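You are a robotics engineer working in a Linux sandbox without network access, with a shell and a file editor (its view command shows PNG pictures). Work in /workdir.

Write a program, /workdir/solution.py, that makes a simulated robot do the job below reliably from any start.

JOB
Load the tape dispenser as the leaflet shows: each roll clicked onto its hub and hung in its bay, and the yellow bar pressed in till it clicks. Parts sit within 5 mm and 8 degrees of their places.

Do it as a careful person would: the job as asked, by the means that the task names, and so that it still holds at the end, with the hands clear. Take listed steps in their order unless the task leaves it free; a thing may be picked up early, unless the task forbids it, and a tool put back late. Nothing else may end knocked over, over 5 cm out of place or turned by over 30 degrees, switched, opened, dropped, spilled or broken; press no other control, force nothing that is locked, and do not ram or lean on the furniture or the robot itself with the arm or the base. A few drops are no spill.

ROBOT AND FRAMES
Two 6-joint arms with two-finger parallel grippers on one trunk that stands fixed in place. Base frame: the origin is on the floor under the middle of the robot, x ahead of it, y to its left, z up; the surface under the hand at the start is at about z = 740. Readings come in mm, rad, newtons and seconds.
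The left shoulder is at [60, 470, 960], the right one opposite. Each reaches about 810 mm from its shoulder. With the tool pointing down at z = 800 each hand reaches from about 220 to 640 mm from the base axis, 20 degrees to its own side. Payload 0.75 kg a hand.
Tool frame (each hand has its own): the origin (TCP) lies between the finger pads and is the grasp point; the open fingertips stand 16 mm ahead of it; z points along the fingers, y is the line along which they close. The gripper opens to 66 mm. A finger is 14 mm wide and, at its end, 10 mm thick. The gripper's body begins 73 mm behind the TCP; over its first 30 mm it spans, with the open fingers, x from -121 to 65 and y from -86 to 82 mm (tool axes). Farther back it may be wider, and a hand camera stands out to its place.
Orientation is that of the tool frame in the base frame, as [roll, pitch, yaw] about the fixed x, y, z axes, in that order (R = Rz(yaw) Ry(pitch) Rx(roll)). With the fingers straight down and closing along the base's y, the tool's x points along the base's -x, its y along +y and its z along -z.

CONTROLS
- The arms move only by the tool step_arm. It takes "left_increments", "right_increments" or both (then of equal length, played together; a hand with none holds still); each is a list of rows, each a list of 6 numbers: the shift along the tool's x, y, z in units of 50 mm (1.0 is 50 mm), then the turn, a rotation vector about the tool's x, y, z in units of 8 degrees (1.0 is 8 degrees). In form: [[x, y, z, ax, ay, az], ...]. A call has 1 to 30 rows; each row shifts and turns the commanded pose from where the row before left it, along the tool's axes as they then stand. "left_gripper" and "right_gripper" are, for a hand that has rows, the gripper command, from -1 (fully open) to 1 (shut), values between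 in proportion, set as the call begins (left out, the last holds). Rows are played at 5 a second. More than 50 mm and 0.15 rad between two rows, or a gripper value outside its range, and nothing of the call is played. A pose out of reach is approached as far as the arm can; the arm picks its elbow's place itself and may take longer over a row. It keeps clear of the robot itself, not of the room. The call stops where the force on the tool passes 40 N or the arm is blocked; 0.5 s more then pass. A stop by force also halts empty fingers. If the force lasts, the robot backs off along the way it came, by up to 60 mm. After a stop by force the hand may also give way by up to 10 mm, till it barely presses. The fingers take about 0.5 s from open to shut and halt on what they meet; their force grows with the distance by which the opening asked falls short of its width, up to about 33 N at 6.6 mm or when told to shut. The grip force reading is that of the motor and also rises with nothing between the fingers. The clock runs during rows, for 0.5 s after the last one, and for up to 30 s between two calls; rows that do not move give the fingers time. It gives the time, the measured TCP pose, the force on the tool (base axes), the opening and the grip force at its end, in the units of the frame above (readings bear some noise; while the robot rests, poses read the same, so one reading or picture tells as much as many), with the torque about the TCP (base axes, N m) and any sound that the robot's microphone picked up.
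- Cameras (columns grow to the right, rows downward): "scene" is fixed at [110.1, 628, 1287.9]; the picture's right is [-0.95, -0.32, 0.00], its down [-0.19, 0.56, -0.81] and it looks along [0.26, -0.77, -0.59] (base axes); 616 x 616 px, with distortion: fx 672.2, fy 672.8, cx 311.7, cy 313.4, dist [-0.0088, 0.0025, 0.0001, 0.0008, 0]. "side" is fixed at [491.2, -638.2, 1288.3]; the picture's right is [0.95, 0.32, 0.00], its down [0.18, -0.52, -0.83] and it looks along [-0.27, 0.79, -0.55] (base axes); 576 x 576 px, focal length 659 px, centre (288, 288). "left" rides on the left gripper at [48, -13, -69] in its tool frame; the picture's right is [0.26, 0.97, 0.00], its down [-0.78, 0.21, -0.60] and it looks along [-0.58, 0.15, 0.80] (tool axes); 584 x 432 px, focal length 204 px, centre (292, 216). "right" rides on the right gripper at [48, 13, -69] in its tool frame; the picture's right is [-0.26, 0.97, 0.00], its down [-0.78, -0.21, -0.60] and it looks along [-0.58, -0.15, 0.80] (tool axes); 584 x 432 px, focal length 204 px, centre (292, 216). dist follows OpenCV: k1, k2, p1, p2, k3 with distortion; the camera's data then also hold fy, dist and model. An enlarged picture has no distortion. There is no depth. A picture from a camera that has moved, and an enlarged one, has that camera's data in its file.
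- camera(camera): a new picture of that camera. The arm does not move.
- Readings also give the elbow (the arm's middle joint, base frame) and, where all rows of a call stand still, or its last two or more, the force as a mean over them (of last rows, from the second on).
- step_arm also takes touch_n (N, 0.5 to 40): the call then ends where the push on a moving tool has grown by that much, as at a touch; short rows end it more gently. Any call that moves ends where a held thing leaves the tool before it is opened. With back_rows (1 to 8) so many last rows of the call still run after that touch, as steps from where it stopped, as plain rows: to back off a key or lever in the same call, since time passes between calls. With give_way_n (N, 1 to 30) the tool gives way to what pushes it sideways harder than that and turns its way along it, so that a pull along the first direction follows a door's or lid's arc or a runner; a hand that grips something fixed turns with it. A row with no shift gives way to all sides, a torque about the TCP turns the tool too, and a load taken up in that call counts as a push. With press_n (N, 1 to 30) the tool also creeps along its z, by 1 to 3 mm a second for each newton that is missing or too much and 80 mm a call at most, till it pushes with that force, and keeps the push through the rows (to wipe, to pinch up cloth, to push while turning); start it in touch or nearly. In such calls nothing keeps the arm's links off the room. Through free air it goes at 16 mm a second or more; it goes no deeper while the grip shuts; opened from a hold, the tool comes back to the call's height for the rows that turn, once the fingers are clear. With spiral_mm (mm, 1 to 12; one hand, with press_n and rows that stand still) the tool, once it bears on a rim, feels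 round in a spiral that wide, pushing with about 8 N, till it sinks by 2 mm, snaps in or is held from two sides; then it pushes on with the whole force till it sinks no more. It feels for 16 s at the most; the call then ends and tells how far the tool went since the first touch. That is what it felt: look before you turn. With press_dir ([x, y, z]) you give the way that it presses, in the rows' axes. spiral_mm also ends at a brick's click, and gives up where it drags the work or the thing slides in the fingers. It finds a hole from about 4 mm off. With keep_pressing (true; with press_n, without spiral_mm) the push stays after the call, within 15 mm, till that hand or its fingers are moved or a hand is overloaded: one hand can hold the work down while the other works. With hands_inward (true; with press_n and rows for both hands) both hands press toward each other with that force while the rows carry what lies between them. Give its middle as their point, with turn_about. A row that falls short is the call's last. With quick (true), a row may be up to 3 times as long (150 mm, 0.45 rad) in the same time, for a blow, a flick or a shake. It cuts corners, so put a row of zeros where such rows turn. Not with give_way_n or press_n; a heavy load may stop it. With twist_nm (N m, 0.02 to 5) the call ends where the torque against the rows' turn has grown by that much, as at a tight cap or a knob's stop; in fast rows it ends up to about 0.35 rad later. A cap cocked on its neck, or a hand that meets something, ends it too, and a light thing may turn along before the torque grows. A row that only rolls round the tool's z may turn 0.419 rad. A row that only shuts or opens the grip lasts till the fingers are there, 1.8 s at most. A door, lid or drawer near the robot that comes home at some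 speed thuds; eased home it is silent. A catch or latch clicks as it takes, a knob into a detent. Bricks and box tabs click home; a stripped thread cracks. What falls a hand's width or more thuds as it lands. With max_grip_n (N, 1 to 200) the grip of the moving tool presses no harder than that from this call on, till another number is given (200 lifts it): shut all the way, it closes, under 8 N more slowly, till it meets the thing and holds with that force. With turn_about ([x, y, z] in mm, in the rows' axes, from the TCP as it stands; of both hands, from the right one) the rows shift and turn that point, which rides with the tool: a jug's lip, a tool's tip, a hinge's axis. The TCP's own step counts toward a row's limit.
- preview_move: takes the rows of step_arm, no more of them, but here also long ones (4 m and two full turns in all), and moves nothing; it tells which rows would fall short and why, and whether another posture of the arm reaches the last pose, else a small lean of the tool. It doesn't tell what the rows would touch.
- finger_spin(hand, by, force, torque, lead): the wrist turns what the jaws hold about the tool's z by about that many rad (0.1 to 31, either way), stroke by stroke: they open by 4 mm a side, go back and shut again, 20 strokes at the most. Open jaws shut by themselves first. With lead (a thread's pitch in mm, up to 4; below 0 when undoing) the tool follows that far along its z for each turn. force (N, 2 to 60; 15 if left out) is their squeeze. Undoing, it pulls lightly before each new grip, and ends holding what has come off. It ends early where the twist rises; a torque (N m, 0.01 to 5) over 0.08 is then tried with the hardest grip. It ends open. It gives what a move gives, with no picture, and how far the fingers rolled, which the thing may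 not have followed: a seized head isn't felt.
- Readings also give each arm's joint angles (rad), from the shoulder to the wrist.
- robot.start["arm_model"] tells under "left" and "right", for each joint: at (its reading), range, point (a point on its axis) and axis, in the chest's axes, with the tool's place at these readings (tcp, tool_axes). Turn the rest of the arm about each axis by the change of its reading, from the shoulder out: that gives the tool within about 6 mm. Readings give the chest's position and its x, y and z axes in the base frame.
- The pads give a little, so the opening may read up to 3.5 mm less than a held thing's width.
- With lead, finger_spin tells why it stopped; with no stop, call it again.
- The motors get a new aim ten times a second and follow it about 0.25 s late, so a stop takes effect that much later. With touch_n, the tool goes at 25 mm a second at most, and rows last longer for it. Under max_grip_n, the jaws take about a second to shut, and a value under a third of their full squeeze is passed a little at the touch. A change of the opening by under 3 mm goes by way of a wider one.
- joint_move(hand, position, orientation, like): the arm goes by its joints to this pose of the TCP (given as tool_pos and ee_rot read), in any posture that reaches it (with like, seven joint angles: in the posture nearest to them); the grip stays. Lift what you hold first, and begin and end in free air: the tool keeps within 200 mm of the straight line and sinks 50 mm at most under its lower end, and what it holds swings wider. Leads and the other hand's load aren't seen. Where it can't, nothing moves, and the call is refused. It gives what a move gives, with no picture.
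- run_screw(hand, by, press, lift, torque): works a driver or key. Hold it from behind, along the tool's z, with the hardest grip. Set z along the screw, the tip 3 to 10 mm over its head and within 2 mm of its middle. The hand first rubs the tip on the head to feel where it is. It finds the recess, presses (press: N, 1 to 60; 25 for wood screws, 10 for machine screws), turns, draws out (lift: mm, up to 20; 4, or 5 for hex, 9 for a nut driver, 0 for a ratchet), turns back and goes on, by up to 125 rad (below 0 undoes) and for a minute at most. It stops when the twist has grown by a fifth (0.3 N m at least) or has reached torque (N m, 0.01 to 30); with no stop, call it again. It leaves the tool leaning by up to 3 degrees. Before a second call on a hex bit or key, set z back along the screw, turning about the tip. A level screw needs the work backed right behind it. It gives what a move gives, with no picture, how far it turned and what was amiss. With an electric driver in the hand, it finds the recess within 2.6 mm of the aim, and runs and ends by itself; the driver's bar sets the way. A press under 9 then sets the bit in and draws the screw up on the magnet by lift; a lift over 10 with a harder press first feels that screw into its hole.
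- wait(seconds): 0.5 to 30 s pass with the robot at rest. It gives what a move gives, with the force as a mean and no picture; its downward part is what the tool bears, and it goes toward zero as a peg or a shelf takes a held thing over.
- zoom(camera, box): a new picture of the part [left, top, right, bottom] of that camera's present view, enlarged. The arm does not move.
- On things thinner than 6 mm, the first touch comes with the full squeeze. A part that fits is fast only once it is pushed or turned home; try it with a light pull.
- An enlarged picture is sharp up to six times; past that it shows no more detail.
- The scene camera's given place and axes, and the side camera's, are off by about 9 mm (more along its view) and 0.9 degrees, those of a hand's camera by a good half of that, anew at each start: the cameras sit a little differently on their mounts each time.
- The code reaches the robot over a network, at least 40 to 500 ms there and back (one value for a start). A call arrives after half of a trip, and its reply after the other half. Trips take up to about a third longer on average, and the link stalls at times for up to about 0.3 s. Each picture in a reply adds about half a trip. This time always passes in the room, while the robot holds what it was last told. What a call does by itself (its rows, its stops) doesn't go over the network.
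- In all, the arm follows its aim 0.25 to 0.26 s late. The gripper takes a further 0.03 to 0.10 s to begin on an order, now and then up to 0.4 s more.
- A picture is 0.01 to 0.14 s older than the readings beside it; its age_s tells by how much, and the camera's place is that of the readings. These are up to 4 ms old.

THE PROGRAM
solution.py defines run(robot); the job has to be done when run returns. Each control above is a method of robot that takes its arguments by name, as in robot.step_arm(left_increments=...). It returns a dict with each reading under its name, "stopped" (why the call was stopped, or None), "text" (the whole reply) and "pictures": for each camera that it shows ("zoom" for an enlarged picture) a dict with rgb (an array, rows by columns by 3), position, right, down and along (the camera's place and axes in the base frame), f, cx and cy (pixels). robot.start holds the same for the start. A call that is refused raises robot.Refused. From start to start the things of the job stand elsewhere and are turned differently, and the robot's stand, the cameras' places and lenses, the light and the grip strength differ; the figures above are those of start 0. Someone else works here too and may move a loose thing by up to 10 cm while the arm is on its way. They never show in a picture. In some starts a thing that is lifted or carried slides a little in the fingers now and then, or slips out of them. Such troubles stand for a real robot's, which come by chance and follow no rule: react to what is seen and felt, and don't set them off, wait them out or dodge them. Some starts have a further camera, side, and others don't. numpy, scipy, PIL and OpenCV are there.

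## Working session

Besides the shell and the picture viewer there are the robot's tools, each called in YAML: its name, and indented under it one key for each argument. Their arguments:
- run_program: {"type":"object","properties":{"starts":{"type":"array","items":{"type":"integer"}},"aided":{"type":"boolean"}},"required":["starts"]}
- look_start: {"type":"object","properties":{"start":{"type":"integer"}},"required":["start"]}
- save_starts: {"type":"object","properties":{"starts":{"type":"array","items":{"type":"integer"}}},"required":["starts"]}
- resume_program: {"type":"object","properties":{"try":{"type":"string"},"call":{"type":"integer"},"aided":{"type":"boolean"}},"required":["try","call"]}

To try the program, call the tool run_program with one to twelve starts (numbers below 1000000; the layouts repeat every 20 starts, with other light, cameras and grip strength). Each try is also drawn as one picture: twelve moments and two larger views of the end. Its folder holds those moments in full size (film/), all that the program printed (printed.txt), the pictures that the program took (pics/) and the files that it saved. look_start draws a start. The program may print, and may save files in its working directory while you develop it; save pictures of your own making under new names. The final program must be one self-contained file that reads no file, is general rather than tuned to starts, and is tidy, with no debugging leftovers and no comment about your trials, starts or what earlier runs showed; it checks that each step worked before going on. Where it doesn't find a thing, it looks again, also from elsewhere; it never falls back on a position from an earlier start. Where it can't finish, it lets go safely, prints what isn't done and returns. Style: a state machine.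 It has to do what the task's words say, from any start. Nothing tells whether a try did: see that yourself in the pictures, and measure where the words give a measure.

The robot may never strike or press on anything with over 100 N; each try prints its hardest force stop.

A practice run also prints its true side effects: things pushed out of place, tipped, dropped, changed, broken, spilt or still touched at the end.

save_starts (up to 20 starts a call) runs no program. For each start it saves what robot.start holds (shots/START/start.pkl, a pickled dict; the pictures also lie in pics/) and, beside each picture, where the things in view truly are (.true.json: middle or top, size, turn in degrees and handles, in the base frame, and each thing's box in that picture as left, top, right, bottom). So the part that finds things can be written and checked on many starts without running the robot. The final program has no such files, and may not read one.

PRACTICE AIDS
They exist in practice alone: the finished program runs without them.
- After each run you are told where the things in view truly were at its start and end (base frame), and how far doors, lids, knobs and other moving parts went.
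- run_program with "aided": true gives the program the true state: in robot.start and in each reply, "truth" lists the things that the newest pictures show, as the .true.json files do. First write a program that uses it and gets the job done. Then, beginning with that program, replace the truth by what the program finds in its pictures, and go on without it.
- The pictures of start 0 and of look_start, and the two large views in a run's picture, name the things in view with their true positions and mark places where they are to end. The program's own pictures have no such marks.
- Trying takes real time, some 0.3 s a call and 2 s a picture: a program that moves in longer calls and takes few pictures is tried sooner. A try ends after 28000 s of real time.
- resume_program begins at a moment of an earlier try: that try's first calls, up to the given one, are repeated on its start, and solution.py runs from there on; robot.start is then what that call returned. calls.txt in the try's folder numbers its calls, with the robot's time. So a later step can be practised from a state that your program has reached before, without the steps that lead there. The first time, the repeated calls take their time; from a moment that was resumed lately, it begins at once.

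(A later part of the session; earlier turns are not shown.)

```bash
cd /workdir; cat src/30_vision.py src/40_arm.py
```

```text
# ---------------------------------------------------------------- fitting shapes to pictures

USUAL_MAT = np.array([-0.19, -0.12, 4.6])
NOISE = np.random.default_rng(0).normal(size=(3000, 6))


class View:
    """One picture, with the maps of colour and of edges that the fits read."""

    def __init__(self, picture, mat, rebalance=False):
        self.f, self.centre = picture['f'], np.array([picture['cx'], picture['cy']]) - 0.5
        self.rgb = cv2.GaussianBlur(np.asarray(picture['rgb'], np.float32), (0, 0), 0.7)
        self.size = np.array(self.rgb.shape[1::-1])
        red, green, blue = cv2.split(np.log(self.rgb + 8))
        self.colour = np.dstack([red - green, blue - green, (red + green + blue) / 3])
        is_mat = (red + blue - 2 * green < -0.25) & (red - green < -0.08) & (blue - green < -0.02) & (green > 3.7)
        self.mat = np.median(self.colour[is_mat], 0) if rebalance and is_mat.mean() > 0.03 else mat
        self.maps = {}

    def project(self, points):
        return points[..., :2] / np.maximum(points[..., 2:], 1.0) * self.f + self.centre

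    def likeness(self, colours):
        """For each pixel, how well it matches one of these colours, from 0 to 1."""
        if colours not in self.maps:
            misfit = np.min([norm((self.colour - self.mat - mean) / spread) for mean, spread in colours], 0)
            self.maps[colours] = (1 / (1 + (misfit / 1.3) ** 6)).astype(np.float32)
        return self.maps[colours]

    def ridges(self, blur):
        """For eight directions, how clearly an edge runs across that direction near each pixel."""
        if blur not in self.maps:
            smooth = cv2.GaussianBlur(self.rgb, (0, 0), 1.0)
            smooth_x, smooth_y = (cv2.Sobel(smooth, -1, *order) / 8 for order in ((1, 0), (0, 1)))
            xx, xy, yy = ((a * b).sum(2) / (smooth.mean(2) + 30) ** 2
                          for a, b in ((smooth_x, smooth_x), (smooth_x, smooth_y), (smooth_y, smooth_y)))
            layers = []
            for k in range(8):
                c, s = math.cos(k * math.pi / 8), math.sin(k * math.pi / 8)
                across = np.maximum(c * c * xx + 2 * c * s * xy + s * s * yy, 0)
                layer = across / (xx + yy + 0.05 ** 2)
                layers.append(cv2.GaussianBlur(layer ** 3, (0, 0), blur))
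            self.maps[blur] = np.array(layers)
        return self.maps[blur]

    def nearest_edges(self, pixels, normals, reach):
        """How far along its normal each pixel is from an edge, and how sure that is."""
        steps = np.arange(-3 * reach - 3, 3 * reach + 3.1, 0.5)
        along = normals[:, ::-1] * [-1, 1]
        lines = (pixels[:, None] + steps[:, None] * normals[:, None]).astype(np.float32)
        profile = np.mean([cv2.remap(self.rgb, lines + np.float32(k * along[:, None]), None, cv2.INTER_LINEAR,
                                     borderMode=cv2.BORDER_REPLICATE) for k in (-1.5, 0, 1.5)], 0)
        slope = norm(profile[:, 2:] - profile[:, :-2])
        before, here, after = slope[:, :-2], slope[:, 1:-1], slope[:, 2:]
        offset = steps[2:-2] + np.clip(0.25 * (after - before) / np.maximum(2 * here - after - before, 1e-6), -0.25, 0.25)
        contrast = (here / (profile[:, 2:-2].mean(2) + 30)) ** 2
        weight = ((here >= before) & (here > after)) * contrast / (contrast + 0.09 ** 2)
        weight *= np.exp(-0.5 * (offset / reach) ** 2) * (0.2 + here / (here.max(1, keepdims=True) + 1e-9))
        total = weight.sum(1)
        return (weight * offset).sum(1) / (total + 1e-9), total / (total + 0.15)


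class Outline:
    """Points on the visible edges of a shape, at a pose in the camera's frame."""

    def __init__(self, view, shape, pose, blockers, count):
        self.view, self.shape = view, shape
        start, end = shape.corners[shape.edges.T]
        front = ((shape.sides * (start - inv(pose)[:3, 3])[:, None]).sum(2) < 0).T
        depth = np.minimum(carry(pose, start)[:, 2], carry(pose, end)[:, 2])
        shown = ((front[0] != front[1]) | (front[0] & shape.sharp)) & (depth > 5)
        start, way = start[shown], (end - start)[shown]
        lengths = norm(view.project(carry(pose, start + way)) - view.project(carry(pose, start))).clip(1e-6, 600)
        ends = np.cumsum(lengths)
        marks = np.arange(1.5, lengths.sum(), max(3.0, lengths.sum() / count))
        edge = np.searchsorted(ends, marks)
        points, way = start[edge] + way[edge] * (1 - (ends[edge] - marks) / lengths[edge])[:, None], way[edge]
        seen = carry(pose, points)
        own = ~shape.hides(pose, seen)
        pixels = view.project(seen)
        free = own & (pixels > 3).all(1) & (pixels < view.size - 4).all(1)
        for other, other_pose in blockers:
            free[free] = ~other.hides(other_pose, seen[free])
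        self.points, self.way, self.share = points[free], way[free], free.sum() / max(own.sum(), 1)
        self.pixels, self.normals, self.slopes = self.linearise(pose)
        self.beside = [side * 2.5 * self.normals for side in (1, -1)]
        rays = [np.c_[(self.pixels + step - view.centre) / view.f, np.ones(len(step))] for step in self.beside]
        self.inside = [shape.hides(pose, 3000 * ray) for ray in rays]

    def linearise(self, pose):
        """Pixels, edge normals, and how a twist of the shape moves each pixel along its normal."""
        seen = carry(pose, self.points)
        pixels = self.view.project(seen)
        along = self.view.project(carry(pose, self.points + 1e-3 * self.way)) - pixels
        normals = along[:, ::-1] * [-1, 1] / (norm(along)[:, None] + 1e-12)
        pull = np.c_[normals * self.view.f, -(normals * (pixels - self.view.centre)).sum(1)] / seen[:, 2:] @ pose[:3, :3]
        return pixels, normals, np.c_[pull, np.cross(self.points, pull)]

    def scores(self, pose, twists, blur):
        """How well edges and colours agree with the picture after each of these twists."""
        view = self.view
        spin = twists[:, None, 3:]
        swing = np.cross(spin, self.points)
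        pixels = view.project(carry(pose, self.points + twists[:, None, :3] + swing + np.cross(spin, swing) / 2))

        def index(at):
            at = np.clip(np.rint(at), 0, view.size - 1).astype(int)
            return at[..., 1], at[..., 0]
        direction = np.rint(np.arctan2(self.normals[:, 1], self.normals[:, 0]) * 8 / math.pi).astype(int) % 8
        edges = view.ridges(blur)[(direction, *index(pixels))].mean(1)
        likeness = cv2.GaussianBlur(view.likeness(self.shape.colours), (0, 0), blur / 2)
        found, inside = np.hstack([likeness[index(pixels + step)] for step in self.beside]), np.hstack(self.inside)
        return edges, (found @ inside) / max(inside.sum(), 1) - (found @ ~inside) / max((~inside).sum(), 1)


class Fit:
    """A shape's pose in the camera's frame, refined from a guess, with its covariance and quality."""

    def __init__(self, view, shape, pose, expected, covariance, blockers):
        self.pose, self.quality, self.share, self.good = pose, 0.0, 0.0, False
        prior = np.linalg.inv(covariance)
        for reaches in ((3, 3, 2), (2, 1.5, 1.2), (1, 1, 1)):
            outline = Outline(view, shape, self.pose, blockers, 900)
            if len(outline.points) < 20:
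                return
            for reach in reaches:
                pixels, normals, slopes = outline.linearise(self.pose)
                offsets, weights = view.nearest_edges(pixels, normals, reach)
                weighted = slopes.T * weights / (1.2 * reach) ** 2
                information, pull = weighted @ slopes, weighted @ offsets
                step = np.linalg.solve(information + prior, pull + prior @ to_twist(inv(self.pose) @ expected))
                self.pose = self.pose @ from_twist(step)
        self.covariance = np.linalg.inv(information + np.diag([1e-4] * 3 + [1.0] * 3))
        self.measured = self.covariance @ (pull - information @ step)
        self.share, self.edge = outline.share, weights.mean()
        self.colour = outline.scores(self.pose, np.zeros((1, 6)), 1.0)[1][0]
        self.quality = self.edge + 0.3 * self.colour
        self.good = self.edge > 0.5 and self.colour > (0.12 if YELLOW in shape.colours else 0.3)


def likely_poses(view, shape, pose, covariance, blockers, tries, keep):
    """The best distinct poses among random draws round a pose, each with its score."""
    outline = Outline(view, shape, pose, blockers, 300)
    if len(outline.points) < 15:
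        return []
    root = np.linalg.cholesky(covariance)
    spread = math.sqrt(((outline.slopes @ root) ** 2).sum(1).mean())
    blur = 1.0 if spread < 4 else 2.0 if spread < 12 else 4.0
    twists = NOISE[:tries] * np.linspace(0, 1, tries)[:, None] ** 0.2 * 1.5 @ root.T
    edges, colours = outline.scores(pose, twists, blur)
    scores, best = edges + 0.5 * colours, []
    for _ in range(keep):
        top = twists[scores.argmax()]
        scores[norm((twists - top) @ outline.slopes.T) < 1.5 * blur * math.sqrt(len(outline.points))] = -9
        for size in (0.3, 0.15, 0.08):
            near = top + np.vstack([np.zeros(6), NOISE[:tries // 15] @ root.T * size])
            edges, colours = outline.scores(pose, near, max(1.0, blur / 2))
            top = near[(edges + 0.5 * colours).argmax()]
        best.append(((edges + 0.5 * colours).max(), pose @ from_twist(top)))
    return best


def best_fit(view, shape, expected, covariance, blockers):
    guesses = [expected] + [pose for _, pose in likely_poses(view, shape, expected, covariance, blockers, 1500, 3)]
    return max((Fit(view, shape, pose, expected, covariance, blockers) for pose in guesses), key=lambda fit: fit.quality)


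def colour_peaks(view, camera, shape, rest, yaws, count):
    """Places on the table whose colours look like the shape lying in its resting pose."""
    cell, corner = 3.0, np.array([190.0, -450.0])
    corners = carry(rest, shape.corners)
    x, y = np.meshgrid(corner[0] + cell * np.arange(170), corner[1] + cell * np.arange(320))
    level = TABLE + 0.7 * corners[:, 2].max() + 0.3 * corners[:, 2].min() if len(shape.boxes) < 2 else TABLE + 30
    pixels = view.project(carry(inv(camera), np.dstack([x, y, np.full(x.shape, level)])))
    plan = cv2.remap(view.likeness(shape.colours), pixels.astype(np.float32), None, cv2.INTER_LINEAR)
    half, layers = int(shape.radius / cell) + 8, []
    for yaw in yaws:
        inside = np.zeros((2 * half + 1,) * 2, np.uint8)
        for triangle in (carry(turn(2, yaw), corners)[shape.triangles, :2] / cell + half).round().astype(np.int32):
            cv2.fillConvexPoly(inside, triangle, 1)
        around = cv2.dilate(inside, np.ones((13, 13), np.uint8)) - cv2.dilate(inside, np.ones((5, 5), np.uint8))
        layers.append(cv2.filter2D(plan, -1, np.float32(inside / inside.sum() - around / around.sum())))
    response, peaks = np.max(layers, 0), []
    for _ in range(count):
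        peak = np.unravel_index(response.argmax(), response.shape)
        if response[peak] > max(0.03, 0.3 * np.max(layers)):
            peaks.append(move(x[peak], y[peak], TABLE) @ turn(2, yaws[np.argmax(layers, 0)[peak]]) @ rest)
        response[np.hypot(x - x[peak], y - y[peak]) < 0.7 * shape.radius] = -1
    return peaks


# ---------------------------------------------------------------- the arms

def camera_pose(picture):
    left, _, right = np.linalg.svd(np.array([picture['right'], picture['down'], picture['along']], float).T)
    pose = move(*picture['position'])
    pose[:3, :3] = left @ right
    return pose


class Arm:
    """One arm as its motors read it. Joint angles are kept unmirrored, the same for both arms."""

    LIMITS = np.array([(-3.05, 3.05), (-1.81, 1.22), (0.04, 3.1), (-3.05, 3.05), (-1.83, 2.19), (-3.05, 3.05)])
    PLAY = np.array([0.006, 0.011, 0.005, 0.004, 0.007, 0.004])
    AXES = (2, 1, 1, 0, 1, 0)
    UPPER, FORE, HAND = (59.55, 0.0, 300.0), 300.0, 199.7
    LINKS = (move(), move(), move(*UPPER) @ turn(1, -math.pi / 2), move(FORE), move(), move())
    FLANGE = move(HAND) @ turn(1, math.pi / 2)
    REACH = norm(UPPER) + FORE

    def __init__(self, side, start):
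        self.side, self.outward = side, 1 if side == 'left' else -1
        self.signs = np.array([-self.outward, 1, 1, -self.outward, 1, -self.outward])
        self.shoulder = np.add(start['chest position'], start['arm_model'][side]['point'][1]).round()
        self.read(start)
        self.mount = inv(self.pose(self.q)) @ camera_pose(start['pictures'][side])
        self.droop, self.play, self.direction = np.array([0, -0.022, 0, 0, 0, 0]), self.PLAY, np.zeros(6)
        self.aim, self.looked_from = self.q + self.droop, self.q
        self.whole, self.load = None, None

    def read(self, reply):
        self.q = np.delete(reply[self.side + '_joint angles'], 2) * self.signs
        self.refine(from_angles(reply[self.side + '_tool_pos'], reply[self.side + '_ee_rot']))
        self.opening, self.force = reply[self.side + '_opening'], np.array(reply[self.side + '_force'])

    def refine(self, pose):
        """Sharpen the coarse joint readings with the finer reading of the tool's pose."""
        weights = np.array([10, 10, 10, 2000, 2000, 2000])
        slopes = self.slopes(self.pose, self.q) * weights[:, None]
        error = self.gap(self.pose(self.q), pose) * weights
        self.q = self.q + np.linalg.solve(slopes.T @ slopes + np.eye(6) * 300 ** 2, slopes.T @ error)

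    @staticmethod
    def gap(pose, goal):
        """Shift and turn from one pose to another, in base axes."""
        return np.concatenate([goal[:3, 3] - pose[:3, 3], to_twist(goal @ inv(pose))[3:]])

    def slopes(self, model, q):
        here = model(q)
        return np.array([self.gap(here, model(q + step)) for step in np.eye(6) * 1e-5]).T / 1e-5

    def frames(self, q):
        frames = [move(*self.shoulder)]
        for link, axis, angle in zip(self.LINKS, self.AXES, q):
            frames.append(frames[-1] @ link @ turn(axis, angle))
        return frames[1:] + [frames[-1] @ self.FLANGE]

    def pose(self, q):
        return self.frames(q)[-1]

    def weight(self, q):
        """Roughly the torque of the arm's own weight on each joint (N m)."""
        frames = self.frames(q)
        masses = [(1, 0.0094, frames[2][:3, 3]), (2, 0.0069, frames[3][:3, 3]), (5, 0.0083, carry(frames[6], (-15, 0, -90)))]
        torques = np.zeros(6)
        for j, (frame, axis) in enumerate(zip(frames, self.AXES)):
            lever = sum(force * (point - frame[:3, 3]) for last, force, point in masses if j <= last)
            torques[j] = frame[0, axis] * lever[1] - frame[1, axis] * lever[0]
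        return torques

    def overreach(self, pose):
        return norm(pose[:3, 3] - self.HAND * pose[:3, 2] - self.shoulder) - self.REACH

    def solve(self, pose):
        """Both sets of joint angles that give this pose; none if it is out of reach."""
        wrist = pose[:3, 3] - self.HAND * pose[:3, 2] - self.shoulder
        span, upper = norm(wrist), norm(self.UPPER)
        if not 10 < span < self.REACH - 0.1:
            return []
        heading, rise = math.atan2(wrist[1], wrist[0]), math.asin(wrist[2] / span)
        at_shoulder = math.acos((upper ** 2 + span ** 2 - self.FORE ** 2) / (2 * upper * span))
        pitch = math.acos((self.FORE ** 2 + span ** 2 - upper ** 2) / (2 * self.FORE * span)) - rise
        shoulder = math.pi / 2 - rise - at_shoulder - math.atan2(self.UPPER[0], self.UPPER[2])
        m = (turn(1, -pitch) @ turn(2, -heading) @ pose)[:3, :3] @ self.FLANGE[:3, :3].T
        return [np.array([heading, shoulder, pitch - shoulder + math.pi / 2, math.atan2(s * m[1, 0], -s * m[2, 0]),
                          s * math.acos(min(1.0, max(-1.0, m[0, 0]))), math.atan2(s * m[0, 1], s * m[0, 2])])
                for s in (1, -1)]

    def ease(self, q):
        """1 well inside the arm's range, 0 or less at a joint limit, at full stretch or with the wrist straight."""
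        upper = norm(self.UPPER)
        bend = q[2] - math.atan2(self.UPPER[0], self.UPPER[2])
        span = math.sqrt(upper ** 2 + self.FORE ** 2 + 2 * upper * self.FORE * math.cos(bend))
        margins = np.minimum(q - self.LIMITS[:, 0], self.LIMITS[:, 1] - q)
        return min(1.0, (margins.min() - 0.05) / 0.25, (self.REACH - 3 - span) / 30, (abs(q[4]) - 0.2) / 0.4)


# ---------------------------------------------------------------- what is known of the world

class Thing:
    """A part: its pose is in the base frame or, while an arm holds it, in that arm's tool frame."""

    def __init__(self, name, shape, rests, yaws=(0.0,)):
        self.name, self.shape, self.rests, self.yaws = name, shape, rests, yaws
        self.pose, self.holder = None, None
        self.round = len(yaws) == 1


class World:
    """Kalman filter over the errors of both arms and the poses of the things."""

    BASE, OFFSET, SAG, LOCAL, MOUNT = (slice(6 * k, 6 * k + 6) for k in range(5))
    LOCAL_SPREAD = np.array([1.2, 1.2, 1.2, 0.006, 0.006, 0.006])
    ARM_SPREAD = np.concatenate([(4, 4, 8, 0.01, 0.01, 0.01), [0.025] * 6, (1e-4, 0.002, 0.004, 0.012, 0.012, 0.012),
                                 LOCAL_SPREAD, (5, 5, 5, 0.007, 0.007, 0.007)])
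    MIDDLE = move(400, 0, TABLE)

    def __init__(self, arms, things):
        sizes = [30] * len(arms) + [6] * len(things)
        self.at = {owner: np.arange(end - size, end) for owner, size, end in zip(arms + things, sizes, np.cumsum(sizes))}
        self.state = np.zeros(sum(sizes))
        self.covariance = np.diag(np.concatenate([self.ARM_SPREAD] * len(arms) + [np.ones(6 * len(things))]) ** 2)

    def tool(self, arm, q=None, state=None):
        """Where the tool truly is at these joint readings."""
        q = arm.q if q is None else q
        errors = (self.state if state is None else state)[self.at[arm]]
        bent = arm.pose(q + errors[self.OFFSET] + errors[self.SAG] * arm.weight(q))
        return self.MIDDLE @ from_twist(errors[self.BASE]) @ inv(self.MIDDLE) @ bent @ from_twist(errors[self.LOCAL])

    def mount(self, arm, state=None):
        return arm.mount @ from_twist((self.state if state is None else state)[self.at[arm]][self.MOUNT])

    def camera(self, arm, state=None):
        return self.tool(arm, state=state) @ self.mount(arm, state)

    def pose(self, thing, state=None):
        pose = thing.pose @ from_twist((self.state if state is None else state)[self.at[thing]])
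        return pose if thing.holder is None else self.tool(thing.holder, state=state) @ pose

    def in_hand(self, thing):
        return thing.pose @ from_twist(self.state[self.at[thing]])

    def joints(self, arm, goal, near, rounds=3):
        """The joint readings, nearest to those given, at which the tool is truly at the goal."""
        q = near
        for _ in range(rounds):
            options = arm.solve(goal @ inv(self.tool(arm, q)) @ arm.pose(q))
            if not options:
                return None
            q = min(options, key=lambda option: np.abs(option - near).sum())
        return q

    def put(self, thing, pose, spread, holder=None):
        """Start afresh on a thing, from a pose in the base frame."""
        thing.pose, thing.holder = pose if holder is None else inv(self.tool(holder)) @ pose, holder
        at = self.at[thing]
        self.state[at] = self.covariance[at, :] = self.covariance[:, at] = 0
        self.loosen(thing, spread)

    def loosen(self, thing, spread):
        at = self.at[thing]
        self.covariance[at, at] += (np.array(spread) * [1, 1, 1, 1, 1, 0.01 if thing.round else 1]) ** 2

    def drift(self, arm):
        """The part of an arm's error that no model explains changes as the arm moves."""
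        kept = math.exp(-norm(arm.q - arm.looked_from) / 2.0 - 0.005)
        at, arm.looked_from = self.at[arm][self.LOCAL], arm.q
        self.state[at] *= kept
        self.covariance[at, :] *= kept
        self.covariance[:, at] *= kept
        self.covariance[at, at] += (1 - kept ** 2) * self.LOCAL_SPREAD ** 2

    def linearise(self, arm, thing, state):
        """The thing's pose in the arm's camera frame, and how it depends on the state."""
        def seen(at_state):
            return inv(self.camera(arm, at_state)) @ self.pose(thing, at_state)
        pose, slopes = seen(state), np.zeros((6, len(state)))
        for i in np.concatenate([self.at[owner] for owner in {arm, thing, thing.holder or arm}]):
            nudged = state.copy()
            nudged[i] += 1e-5
            slopes[:, i] = to_twist(inv(pose) @ seen(nudged)) / 1e-5
        return pose, slopes

    def expect(self, arm, thing):
        pose, slopes = self.linearise(arm, thing, self.state)
        return pose, slopes @ self.covariance @ slopes.T

    def update(self, arm, thing, fit, gate=math.inf):
        """Take in a fit, unless it disagrees with what is known by more than the gate allows."""
        ray = inv(fit.pose)[:3, 3] - thing.shape.middle
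        noise = fit.covariance * 2 + np.diag([0.15] * 3 + [0.002] * 3) ** 2
        noise[:3, :3] += np.outer(ray, ray) * 0.005 ** 2
        state = self.state
        for _ in range(3):
            pose, slopes = self.linearise(arm, thing, state)
            difference = to_twist(inv(pose) @ fit.pose) + fit.measured + slopes @ (state - self.state)
            if thing.round:
                difference[5] = 0
            weight = np.linalg.inv(slopes @ self.covariance @ slopes.T + noise)
            gain = self.covariance @ slopes.T @ weight
            state = self.state + gain @ difference
        self.surprise = difference @ weight @ difference
        if self.surprise > gate:
            return False
        self.state = state
        self.covariance -= gain @ slopes @ self.covariance
        self.covariance = (self.covariance + self.covariance.T) / 2
        return True
```

```bash
cd /workdir; cat src/50_eyes.py src/60_motion.py
```

```text
# ---------------------------------------------------------------- looking

RESTING = (1.0, 1.0, 0.2, 0.002, 0.002, 0.02)
SHIFTED = (40.0, 40.0, 0.2, 0.002, 0.002, 0.4)
GRASPED = (2.5, 2.5, 2.5, 0.05, 0.05, 0.05)


class Eyes:
    """Takes pictures with the hand cameras and keeps the world up to date."""

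    def __init__(self, robot, world, arms, things, fingers):
        self.robot, self.world, self.arms, self.things, self.fingers = robot, world, arms, things, fingers

    def view(self, arm, picture):
        """A whole picture, which also gives the camera's colour balance."""
        arm.whole = View(picture, arm.whole.mat if arm.whole else USUAL_MAT, rebalance=True)
        return arm.whole

    def snap(self, arm, box=None):
        if box is None:
            picture = self.robot.camera(camera=arm.side)['pictures'][arm.side]
        else:
            picture = self.robot.zoom(camera=arm.side, box=box)['pictures']['zoom']
        arm.refine(camera_pose(picture) @ inv(arm.mount))
        for each in self.arms:
            self.world.drift(each)
        return self.view(arm, picture) if box is None else View(picture, arm.whole.mat)

    def blockers(self, arm, thing):
        """What may stand between the arm's camera and the thing."""
        into = inv(self.world.camera(arm))
        hands = [(hand_shape(each.opening), into @ self.world.tool(each)) for each in self.arms]
        return hands + [(other.shape, into @ self.world.pose(other)) for other in self.things
                        if other is not thing and other.pose is not None]

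    def calibrate(self, arm, view):
        """The fingers in the picture show how the camera sits on the hand."""
        self.fingers.shape = fingers_shape(arm.opening)
        self.world.put(self.fingers, self.world.tool(arm), (0.2, 0.1, 0.2, 0.001, 0.001, 0.001), arm)
        expected, covariance = self.world.expect(arm, self.fingers)
        fit = best_fit(view, self.fingers.shape, expected, covariance, [])
        return fit.good and self.world.update(arm, self.fingers, fit, 40)

    def track(self, arm, view, thing):
        """Fit a thing near where it should be. True if it was seen there."""
        expected, covariance = self.world.expect(arm, thing)
        slack = (2, 2, 2, 0.03, 0.03, 0.03) if thing.holder else (2, 2, 0.5, 0.003, 0.003, 0.02)
        covariance += np.diag(np.array(slack) * [1, 1, 1, 1, 1, 0.01 if thing.round else 1]) ** 2
        fit = best_fit(view, thing.shape, expected, covariance, self.blockers(arm, thing))
        if not fit.good or fit.share < 0.2:
            return False
        if not self.world.update(arm, thing, fit, 35):
            self.world.loosen(thing, np.array(slack) * 3)
            return self.world.update(arm, thing, fit, 35)
        return True

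    def look(self, arm, things):
        """Take an enlarged picture of some things. Returns those that were seen where they should be."""
        into, picture = inv(self.world.camera(arm)), arm.whole
        pixels = []
        for thing in things:
            expected, covariance = self.world.expect(arm, thing)
            margin = 8 + 3 * math.sqrt(covariance[:3, :3].trace()) * picture.f / norm(expected[:3, 3])
            corners = np.clip(picture.project(carry(into @ self.world.pose(thing), thing.shape.corners)), 0, picture.size)
            pixels += [corners.min(0) - margin, corners.max(0) + margin]
        low, high = np.clip(np.min(pixels, 0), 0, picture.size), np.clip(np.max(pixels, 0), 0, picture.size)
        half = picture.size / 2 * np.clip(((high - low) / picture.size).max(), 0.25, 1.0)
        middle = np.clip((low + high) / 2, half, picture.size - half)
        view = self.snap(arm, [int(v) for v in (*(middle - half), *(middle + half))])
        return [thing for thing in things if self.track(arm, view, thing)]

    def detect(self, arm, view, thing):
        """Search a whole picture for a thing resting anywhere on the table. True if it was found."""
        camera, blockers = self.world.camera(arm), self.blockers(arm, thing)
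        covariance = np.diag([7, 7, 6, 0.03, 0.03, 0.001 if thing.round else 0.07]) ** 2
        guesses = []
        for rest in thing.rests:
            spins = thing.yaws if thing.name == 'dispenser' else (0.0,)
            for peak, spin in itertools.product(colour_peaks(view, camera, thing.shape, rest, thing.yaws, 2), spins):
                guess = inv(camera) @ peak @ turn(2, spin)
                guesses += [(score, pose, rest) for score, pose in
                            likely_poses(view, thing.shape, guess, covariance, blockers, 600 if len(spins) > 1 else 1500,
                                         1 if len(spins) > 1 else 2)]
        guesses.sort(key=lambda guess: -guess[0])
        fits = [(Fit(view, thing.shape, pose, pose, covariance, blockers), rest) for _, pose, rest in guesses[:4]]
        fits = [(fit, rest) for fit, rest in fits if fit.good and fit.share > 0.6]
        if not fits:
            return False
        fit, rest = max(fits, key=lambda pair: pair[0].quality)
        lying = aligned(camera @ fit.pose @ inv(rest), 2, UP)
        lying[2, 3] = TABLE
        self.world.put(thing, lying @ rest, SHIFTED)
        if not self.world.update(arm, thing, fit, 35):
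            thing.pose = None
        return thing.pose is not None


# ---------------------------------------------------------------- keeping clear

TIP = move(PAD_X, 0, FINGERTIP)
BODY_BALLS = np.array([(x, y, -79, 5) for x in (-12, 12) for y in (-71, -58, -44, -28, -10, 10, 28, 44, 58, 71)]
                      + [(side * (26 - abs(y) / 7), y, -93, 6) for side in (1, -1) for y in range(-70, 71, 20)]
                      + [(x, y, z, 16) for x, z in ((-76, -122), (-98, -106)) for y in (-10, 10)]
                      + [(-45, 0, -120, 16), (53, 6, -77, 15), (53, -6, -77, 15), (-6, 0, -118, 33), (0, 0, -165, 40)], float)


def finger_balls(opening):
    return np.array([(x, side * (opening / 2 + y), z, r) for side in (1, -1) for x, y, z, r in (
        (1, 1, 13, 3), (5.5, 1, 13, 3), (-1, 2, 4, 5), (6, 2, 4, 5), (-3, 5, -8, 7), (7, 5, -8, 7), (-7, 9, -22, 11),
        (7, 9, -22, 11), (-15, 11, -42, 15), (14, 11, -42, 15), (-12, 12, -62, 15), (10, 12, -62, 15))])


def ball_gap(some, others):
    near = others[norm(others[:, :3] - some[:, :3].mean(0)) < 450]
    return (cdist(some[:, :3], near[:, :3]) - some[:, 3:] - near[:, 3]).min(initial=99)


def hull_points(shape):
    return shape.corners[::len(shape.corners) // 90 | 1]


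class Room:
    """Distances between an arm, with what it holds, and everything else."""

    def __init__(self, world, arms, things):
        self.world, self.arms, self.things = world, arms, things
        self.back, self.left, self.right = 650.0, 400.0, -400.0
        self.stands = []
        self.stand_shape = Shape([lathe([(25, 0), (25, 40)])], tubes=[(-99, 25, 0, STAND_TOP + FLANGE_LOW)])

    def mark_out(self, hubs):
        """The leaflet stands close behind the hubs' stands, and other people's things lie beyond them."""
        places = np.array([self.world.pose(hub)[:3, 3] for hub in hubs])
        self.stands = [move(x, y, TABLE) for x, y, _ in places]
        self.back, self.left, self.right = places[:, 0].max() + 59, places[:, 1].max() + 105, places[:, 1].min() - 170

    @staticmethod
    def links(arm, tool, q):
        """Balls (x, y, z, radius) along the upper arm and the forearm."""
        elbow = arm.shoulder + (turn(2, q[0]) @ turn(1, q[1]))[:3, :3] @ arm.UPPER
        wrist = tool[:3, 3] - arm.HAND * tool[:3, 2]
        steps = np.arange(1, 7)[:, None] / 6
        return np.c_[np.vstack([arm.shoulder + (elbow - arm.shoulder) * steps, elbow + (wrist - elbow) * steps]), np.full(12, 45)]

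    def arm_balls(self, arm, tool, q, opening):
        hand = np.vstack([finger_balls(opening), BODY_BALLS])
        return np.vstack([np.c_[carry(tool, hand[:, :3]), hand[:, 3]], self.links(arm, tool, q)])

    def surroundings(self, points):
        x, y, z = (points - (0, 0, TABLE)).T
        leaflet = np.maximum((self.back - x) * 0.88 + z * 0.47, z - 280)
        tall = np.max([self.left + 200 - y, z - 200, 250 - x], 0)
        return np.min([z, leaflet, tall, np.maximum(self.left - y, z - 90), np.maximum(y - self.right, z - 50),
                       np.maximum(x - 200, z - 105)], 0)

    def leeway(self, thing, points):
        """How far points of a thing that lies on the table are from all else."""
        gaps = [other.shape.distance(carry(inv(self.world.pose(other)), points)).min() for other in self.things
                if other is not thing and other.pose is not None]
        gaps += [self.stand_shape.distance(carry(inv(stand), points)).min() for stand in self.stands]
        return min(*gaps, self.back - points[:, 0].max())

    def checker(self, arm, opening, cargo=None, touching=(), rival=None):
        """A function of a tool pose and its joint angles that gives the least gap to anything, in mm.

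        The fingers and the cargo (points in the tool frame) may touch the things named in touching.
        """
        world = self.world
        solids = [(thing.shape, inv(world.pose(thing)), thing in touching) for thing in self.things
                  if thing.pose is not None and thing.holder is not arm]
        solids += [(self.stand_shape, inv(stand), bool(touching)) for stand in self.stands]
        cargo = np.zeros((0, 3)) if cargo is None else cargo
        hand = np.vstack([BODY_BALLS, finger_balls(opening), np.c_[cargo, np.zeros(len(cargo))]])
        body = 12 + len(BODY_BALLS)
        allowance = (np.arange(12 + len(hand)) >= body) * 10.0 * bool(touching)

        def gap(tool, q):
            balls = np.vstack([self.links(arm, tool, q), np.c_[carry(tool, hand[:, :3]), hand[:, 3]]])
            least = min(40, (self.surroundings(balls[:, :3]) - balls[:, 3] + allowance).min())
            for shape, into, touched in solids:
                some = balls[:body] if touched else balls
                points = carry(into, some[:, :3])
                near = norm(points - shape.middle) - some[:, 3] < shape.radius + least
                if near.any():
                    least = min(least, (shape.distance(points[near]) - some[near, 3]).min())
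            return least if rival is None else min(least, ball_gap(balls[:len(balls) - len(cargo) * bool(touching)], rival))
        return gap

    def route(self, arm, goal):
        """Joint angles to pass on the way to a goal, ending with it; None if no clear way is found."""
        world, start, other = self.world, arm.q, self.arms[1 - self.arms.index(arm)]
        cargo = None if arm.load is None else carry(world.in_hand(arm.load), hull_points(arm.load.shape))
        checker = self.checker(arm, arm.opening, cargo, rival=self.arm_balls(other, world.tool(other), other.q, other.opening))

        def gap(q):
            return checker(world.tool(arm, q), q)
        ends = [(q, gap(q)) for q in (start, goal)]

        def clear(a, b):
            for t in np.linspace(0, 1, int(np.abs(b - a).max() / 0.05) + 3)[1:-1]:
                q = a + (b - a) * t
                if gap(q) < min(25, *(least - 3 + 60 * np.abs(q - end).max() for end, least in ends)):
                    return False
            return True

        def raised(q, height):
            return world.joints(arm, move(-0.4 * height, 0.4 * height * arm.outward, height) @ world.tool(arm, q), q)
        ways = [[]] + [way for h in (50, 100, 170) for way in
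                       ([raised(start, h)], [raised(goal, h)], [raised(start, h), raised(goal, h)])]
        middle, random = (start + goal) / 2, np.random.default_rng(0)
        ways += [[middle + random.normal(size=6) * 0.35 - (0, 0.3, 0, 0, 0, 0)] for _ in range(40)]
        for way in ways:
            if all(q is not None and ((q > arm.LIMITS[:, 0] + 0.05) & (q < arm.LIMITS[:, 1] - 0.05)).all() and gap(q) > 25
                   for q in way) and all(map(clear, [start] + way, way + [goal])):
                return way + [goal]
        return None


# ---------------------------------------------------------------- moving

class Setback(Exception):
    """A step did not work; the job looks at how things stand and goes on from there."""


class Motion:
    """Drives the arms by their joints, making up for the droop and the friction of each."""

    def __init__(self, robot, world, room, arms):
        self.robot, self.world, self.room, self.arms = robot, world, room, arms
        self.clicks = 0

    def take(self, reply):
        for arm in self.arms:
            arm.read(reply)
        self.clicks += 'click' in reply['text'].lower()
        return reply['stopped']

    def play(self, arm, aims, still=0, **options):
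        poses = [arm.pose(q) for q in (arm.aim, *aims)]
        rows = [to_twist(inv(a) @ b) / np.repeat([50, math.radians(8)], 3) for a, b in zip(poses, poses[1:])]
        rows = [row.tolist() for row in rows] + [[0.0] * 6] * still
        stopped = self.take(self.robot.step_arm(**{arm.side + '_increments': rows}, **options))
        if stopped:
            arm.aim = arm.q + arm.droop
        elif aims:
            arm.aim = aims[-1]
        return stopped

    def grip(self, arm, opening):
        self.play(arm, [], 5, **{arm.side + '_gripper': max(-1.0, 1 - opening / 33)})

    def learn(self, arm, direction):
        """After a free move each joint's lag shows its droop and, where it turned back, its play."""
        miss = (arm.aim - arm.q - arm.droop - direction * arm.play) * np.abs(direction)
        turned = direction * arm.direction < 0
        arm.play = np.clip(arm.play + turned * direction * miss / 2, 0.3 * arm.PLAY, 2 * arm.PLAY)
        arm.droop = np.where(direction, arm.aim - arm.q - direction * arm.play, arm.droop)
        arm.direction = np.where(direction, direction, arm.direction)

    def travel(self, arm, goal):
        """Go through free air to these joint angles."""
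        way = self.room.route(arm, goal)
        if way is None:
            raise Setback('no clear way for the %s arm' % arm.side)
        for q in way:
            direction = np.sign(q - arm.q)
            aim = np.clip(q + arm.droop + direction * arm.play, *arm.LIMITS.T)
            pose = arm.pose(aim)
            try:
                stopped = self.take(self.robot.joint_move(hand=arm.side, position=pose[:3, 3].tolist(), orientation=to_angles(pose),
                                                          like=np.insert(aim * arm.signs, 2, 0).tolist()))
            except self.robot.Refused as refusal:
                raise Setback('the %s arm was refused a move: %s' % (arm.side, refusal))
            arm.aim = arm.q + arm.droop if stopped else aim
            if stopped or np.abs(arm.q - q).max() > 0.15:
                raise Setback('the %s arm did not get there (%s)' % (arm.side, stopped))
            arm.direction = np.zeros(6)
            self.learn(arm, direction)

    def nudge(self, arm, change, pace=6.0, free=True):
        """Turn the joints by a small amount; pace is in mm a row."""
        direction = np.sign(change) * (np.abs(change) > 4e-4)
        lead = np.where(direction, arm.droop + direction * arm.play, arm.aim - arm.q)
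        gap = arm.gap(arm.pose(arm.q), arm.pose(arm.q + change))
        count = int(max(norm(gap[:3]), 150 * norm(gap[3:])) / pace) + 1
        stopped = self.play(arm, [arm.q + lead + change * np.abs(direction) * (k + 1) / count for k in range(count)], 1)
        if stopped:
            raise Setback('the %s arm was stopped (%s)' % (arm.side, stopped))
        if free:
            self.learn(arm, direction)

    def glide(self, arm, goal, stride=20.0, pace=6.0, free=True):
        """Move the tool along a straight line, correcting after each stride."""
        start = self.world.tool(arm)
        way = to_twist(inv(start) @ goal)
        count = int(max(norm(way[:3]), 150 * norm(way[3:])) / stride) + 1
        for k in range(count):
            q = self.world.joints(arm, start @ from_twist(way * (k + 1) / count), arm.q)
            if q is None or np.abs(q - arm.q).max() > 0.8:
                raise Setback('out of reach of the %s arm' % arm.side)
            self.nudge(arm, q - arm.q, pace, free)

    def settle(self, arm, goal, point, axis, slack, precision=0.5):
        """Bring a point of the tool (a pose in its frame) to rest where the goal puts it, within a slack along one axis."""
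        weights = np.diag(np.repeat([1 / precision, 70 / precision], 3))
        weights[:3, :3] -= np.outer(axis, axis) * (1 / precision - 1 / slack)

        def model(q):
            return self.world.tool(arm, q) @ point
        for _ in range(7):
            error = weights @ arm.gap(model(arm.q), goal @ point)
            if norm(error) < 1:
                break
            slopes = weights @ arm.slopes(model, arm.q)
            for stiffness in (1e4, 10.0):
                change = np.linalg.solve(slopes.T @ slopes + np.diag([10, stiffness, 10, 10, 10, 10]) ** 2, slopes.T @ error)
                if norm(error - slopes @ change) < 0.7:
                    break
            self.nudge(arm, change)
        return norm(weights @ arm.gap(model(arm.q), goal @ point))
```

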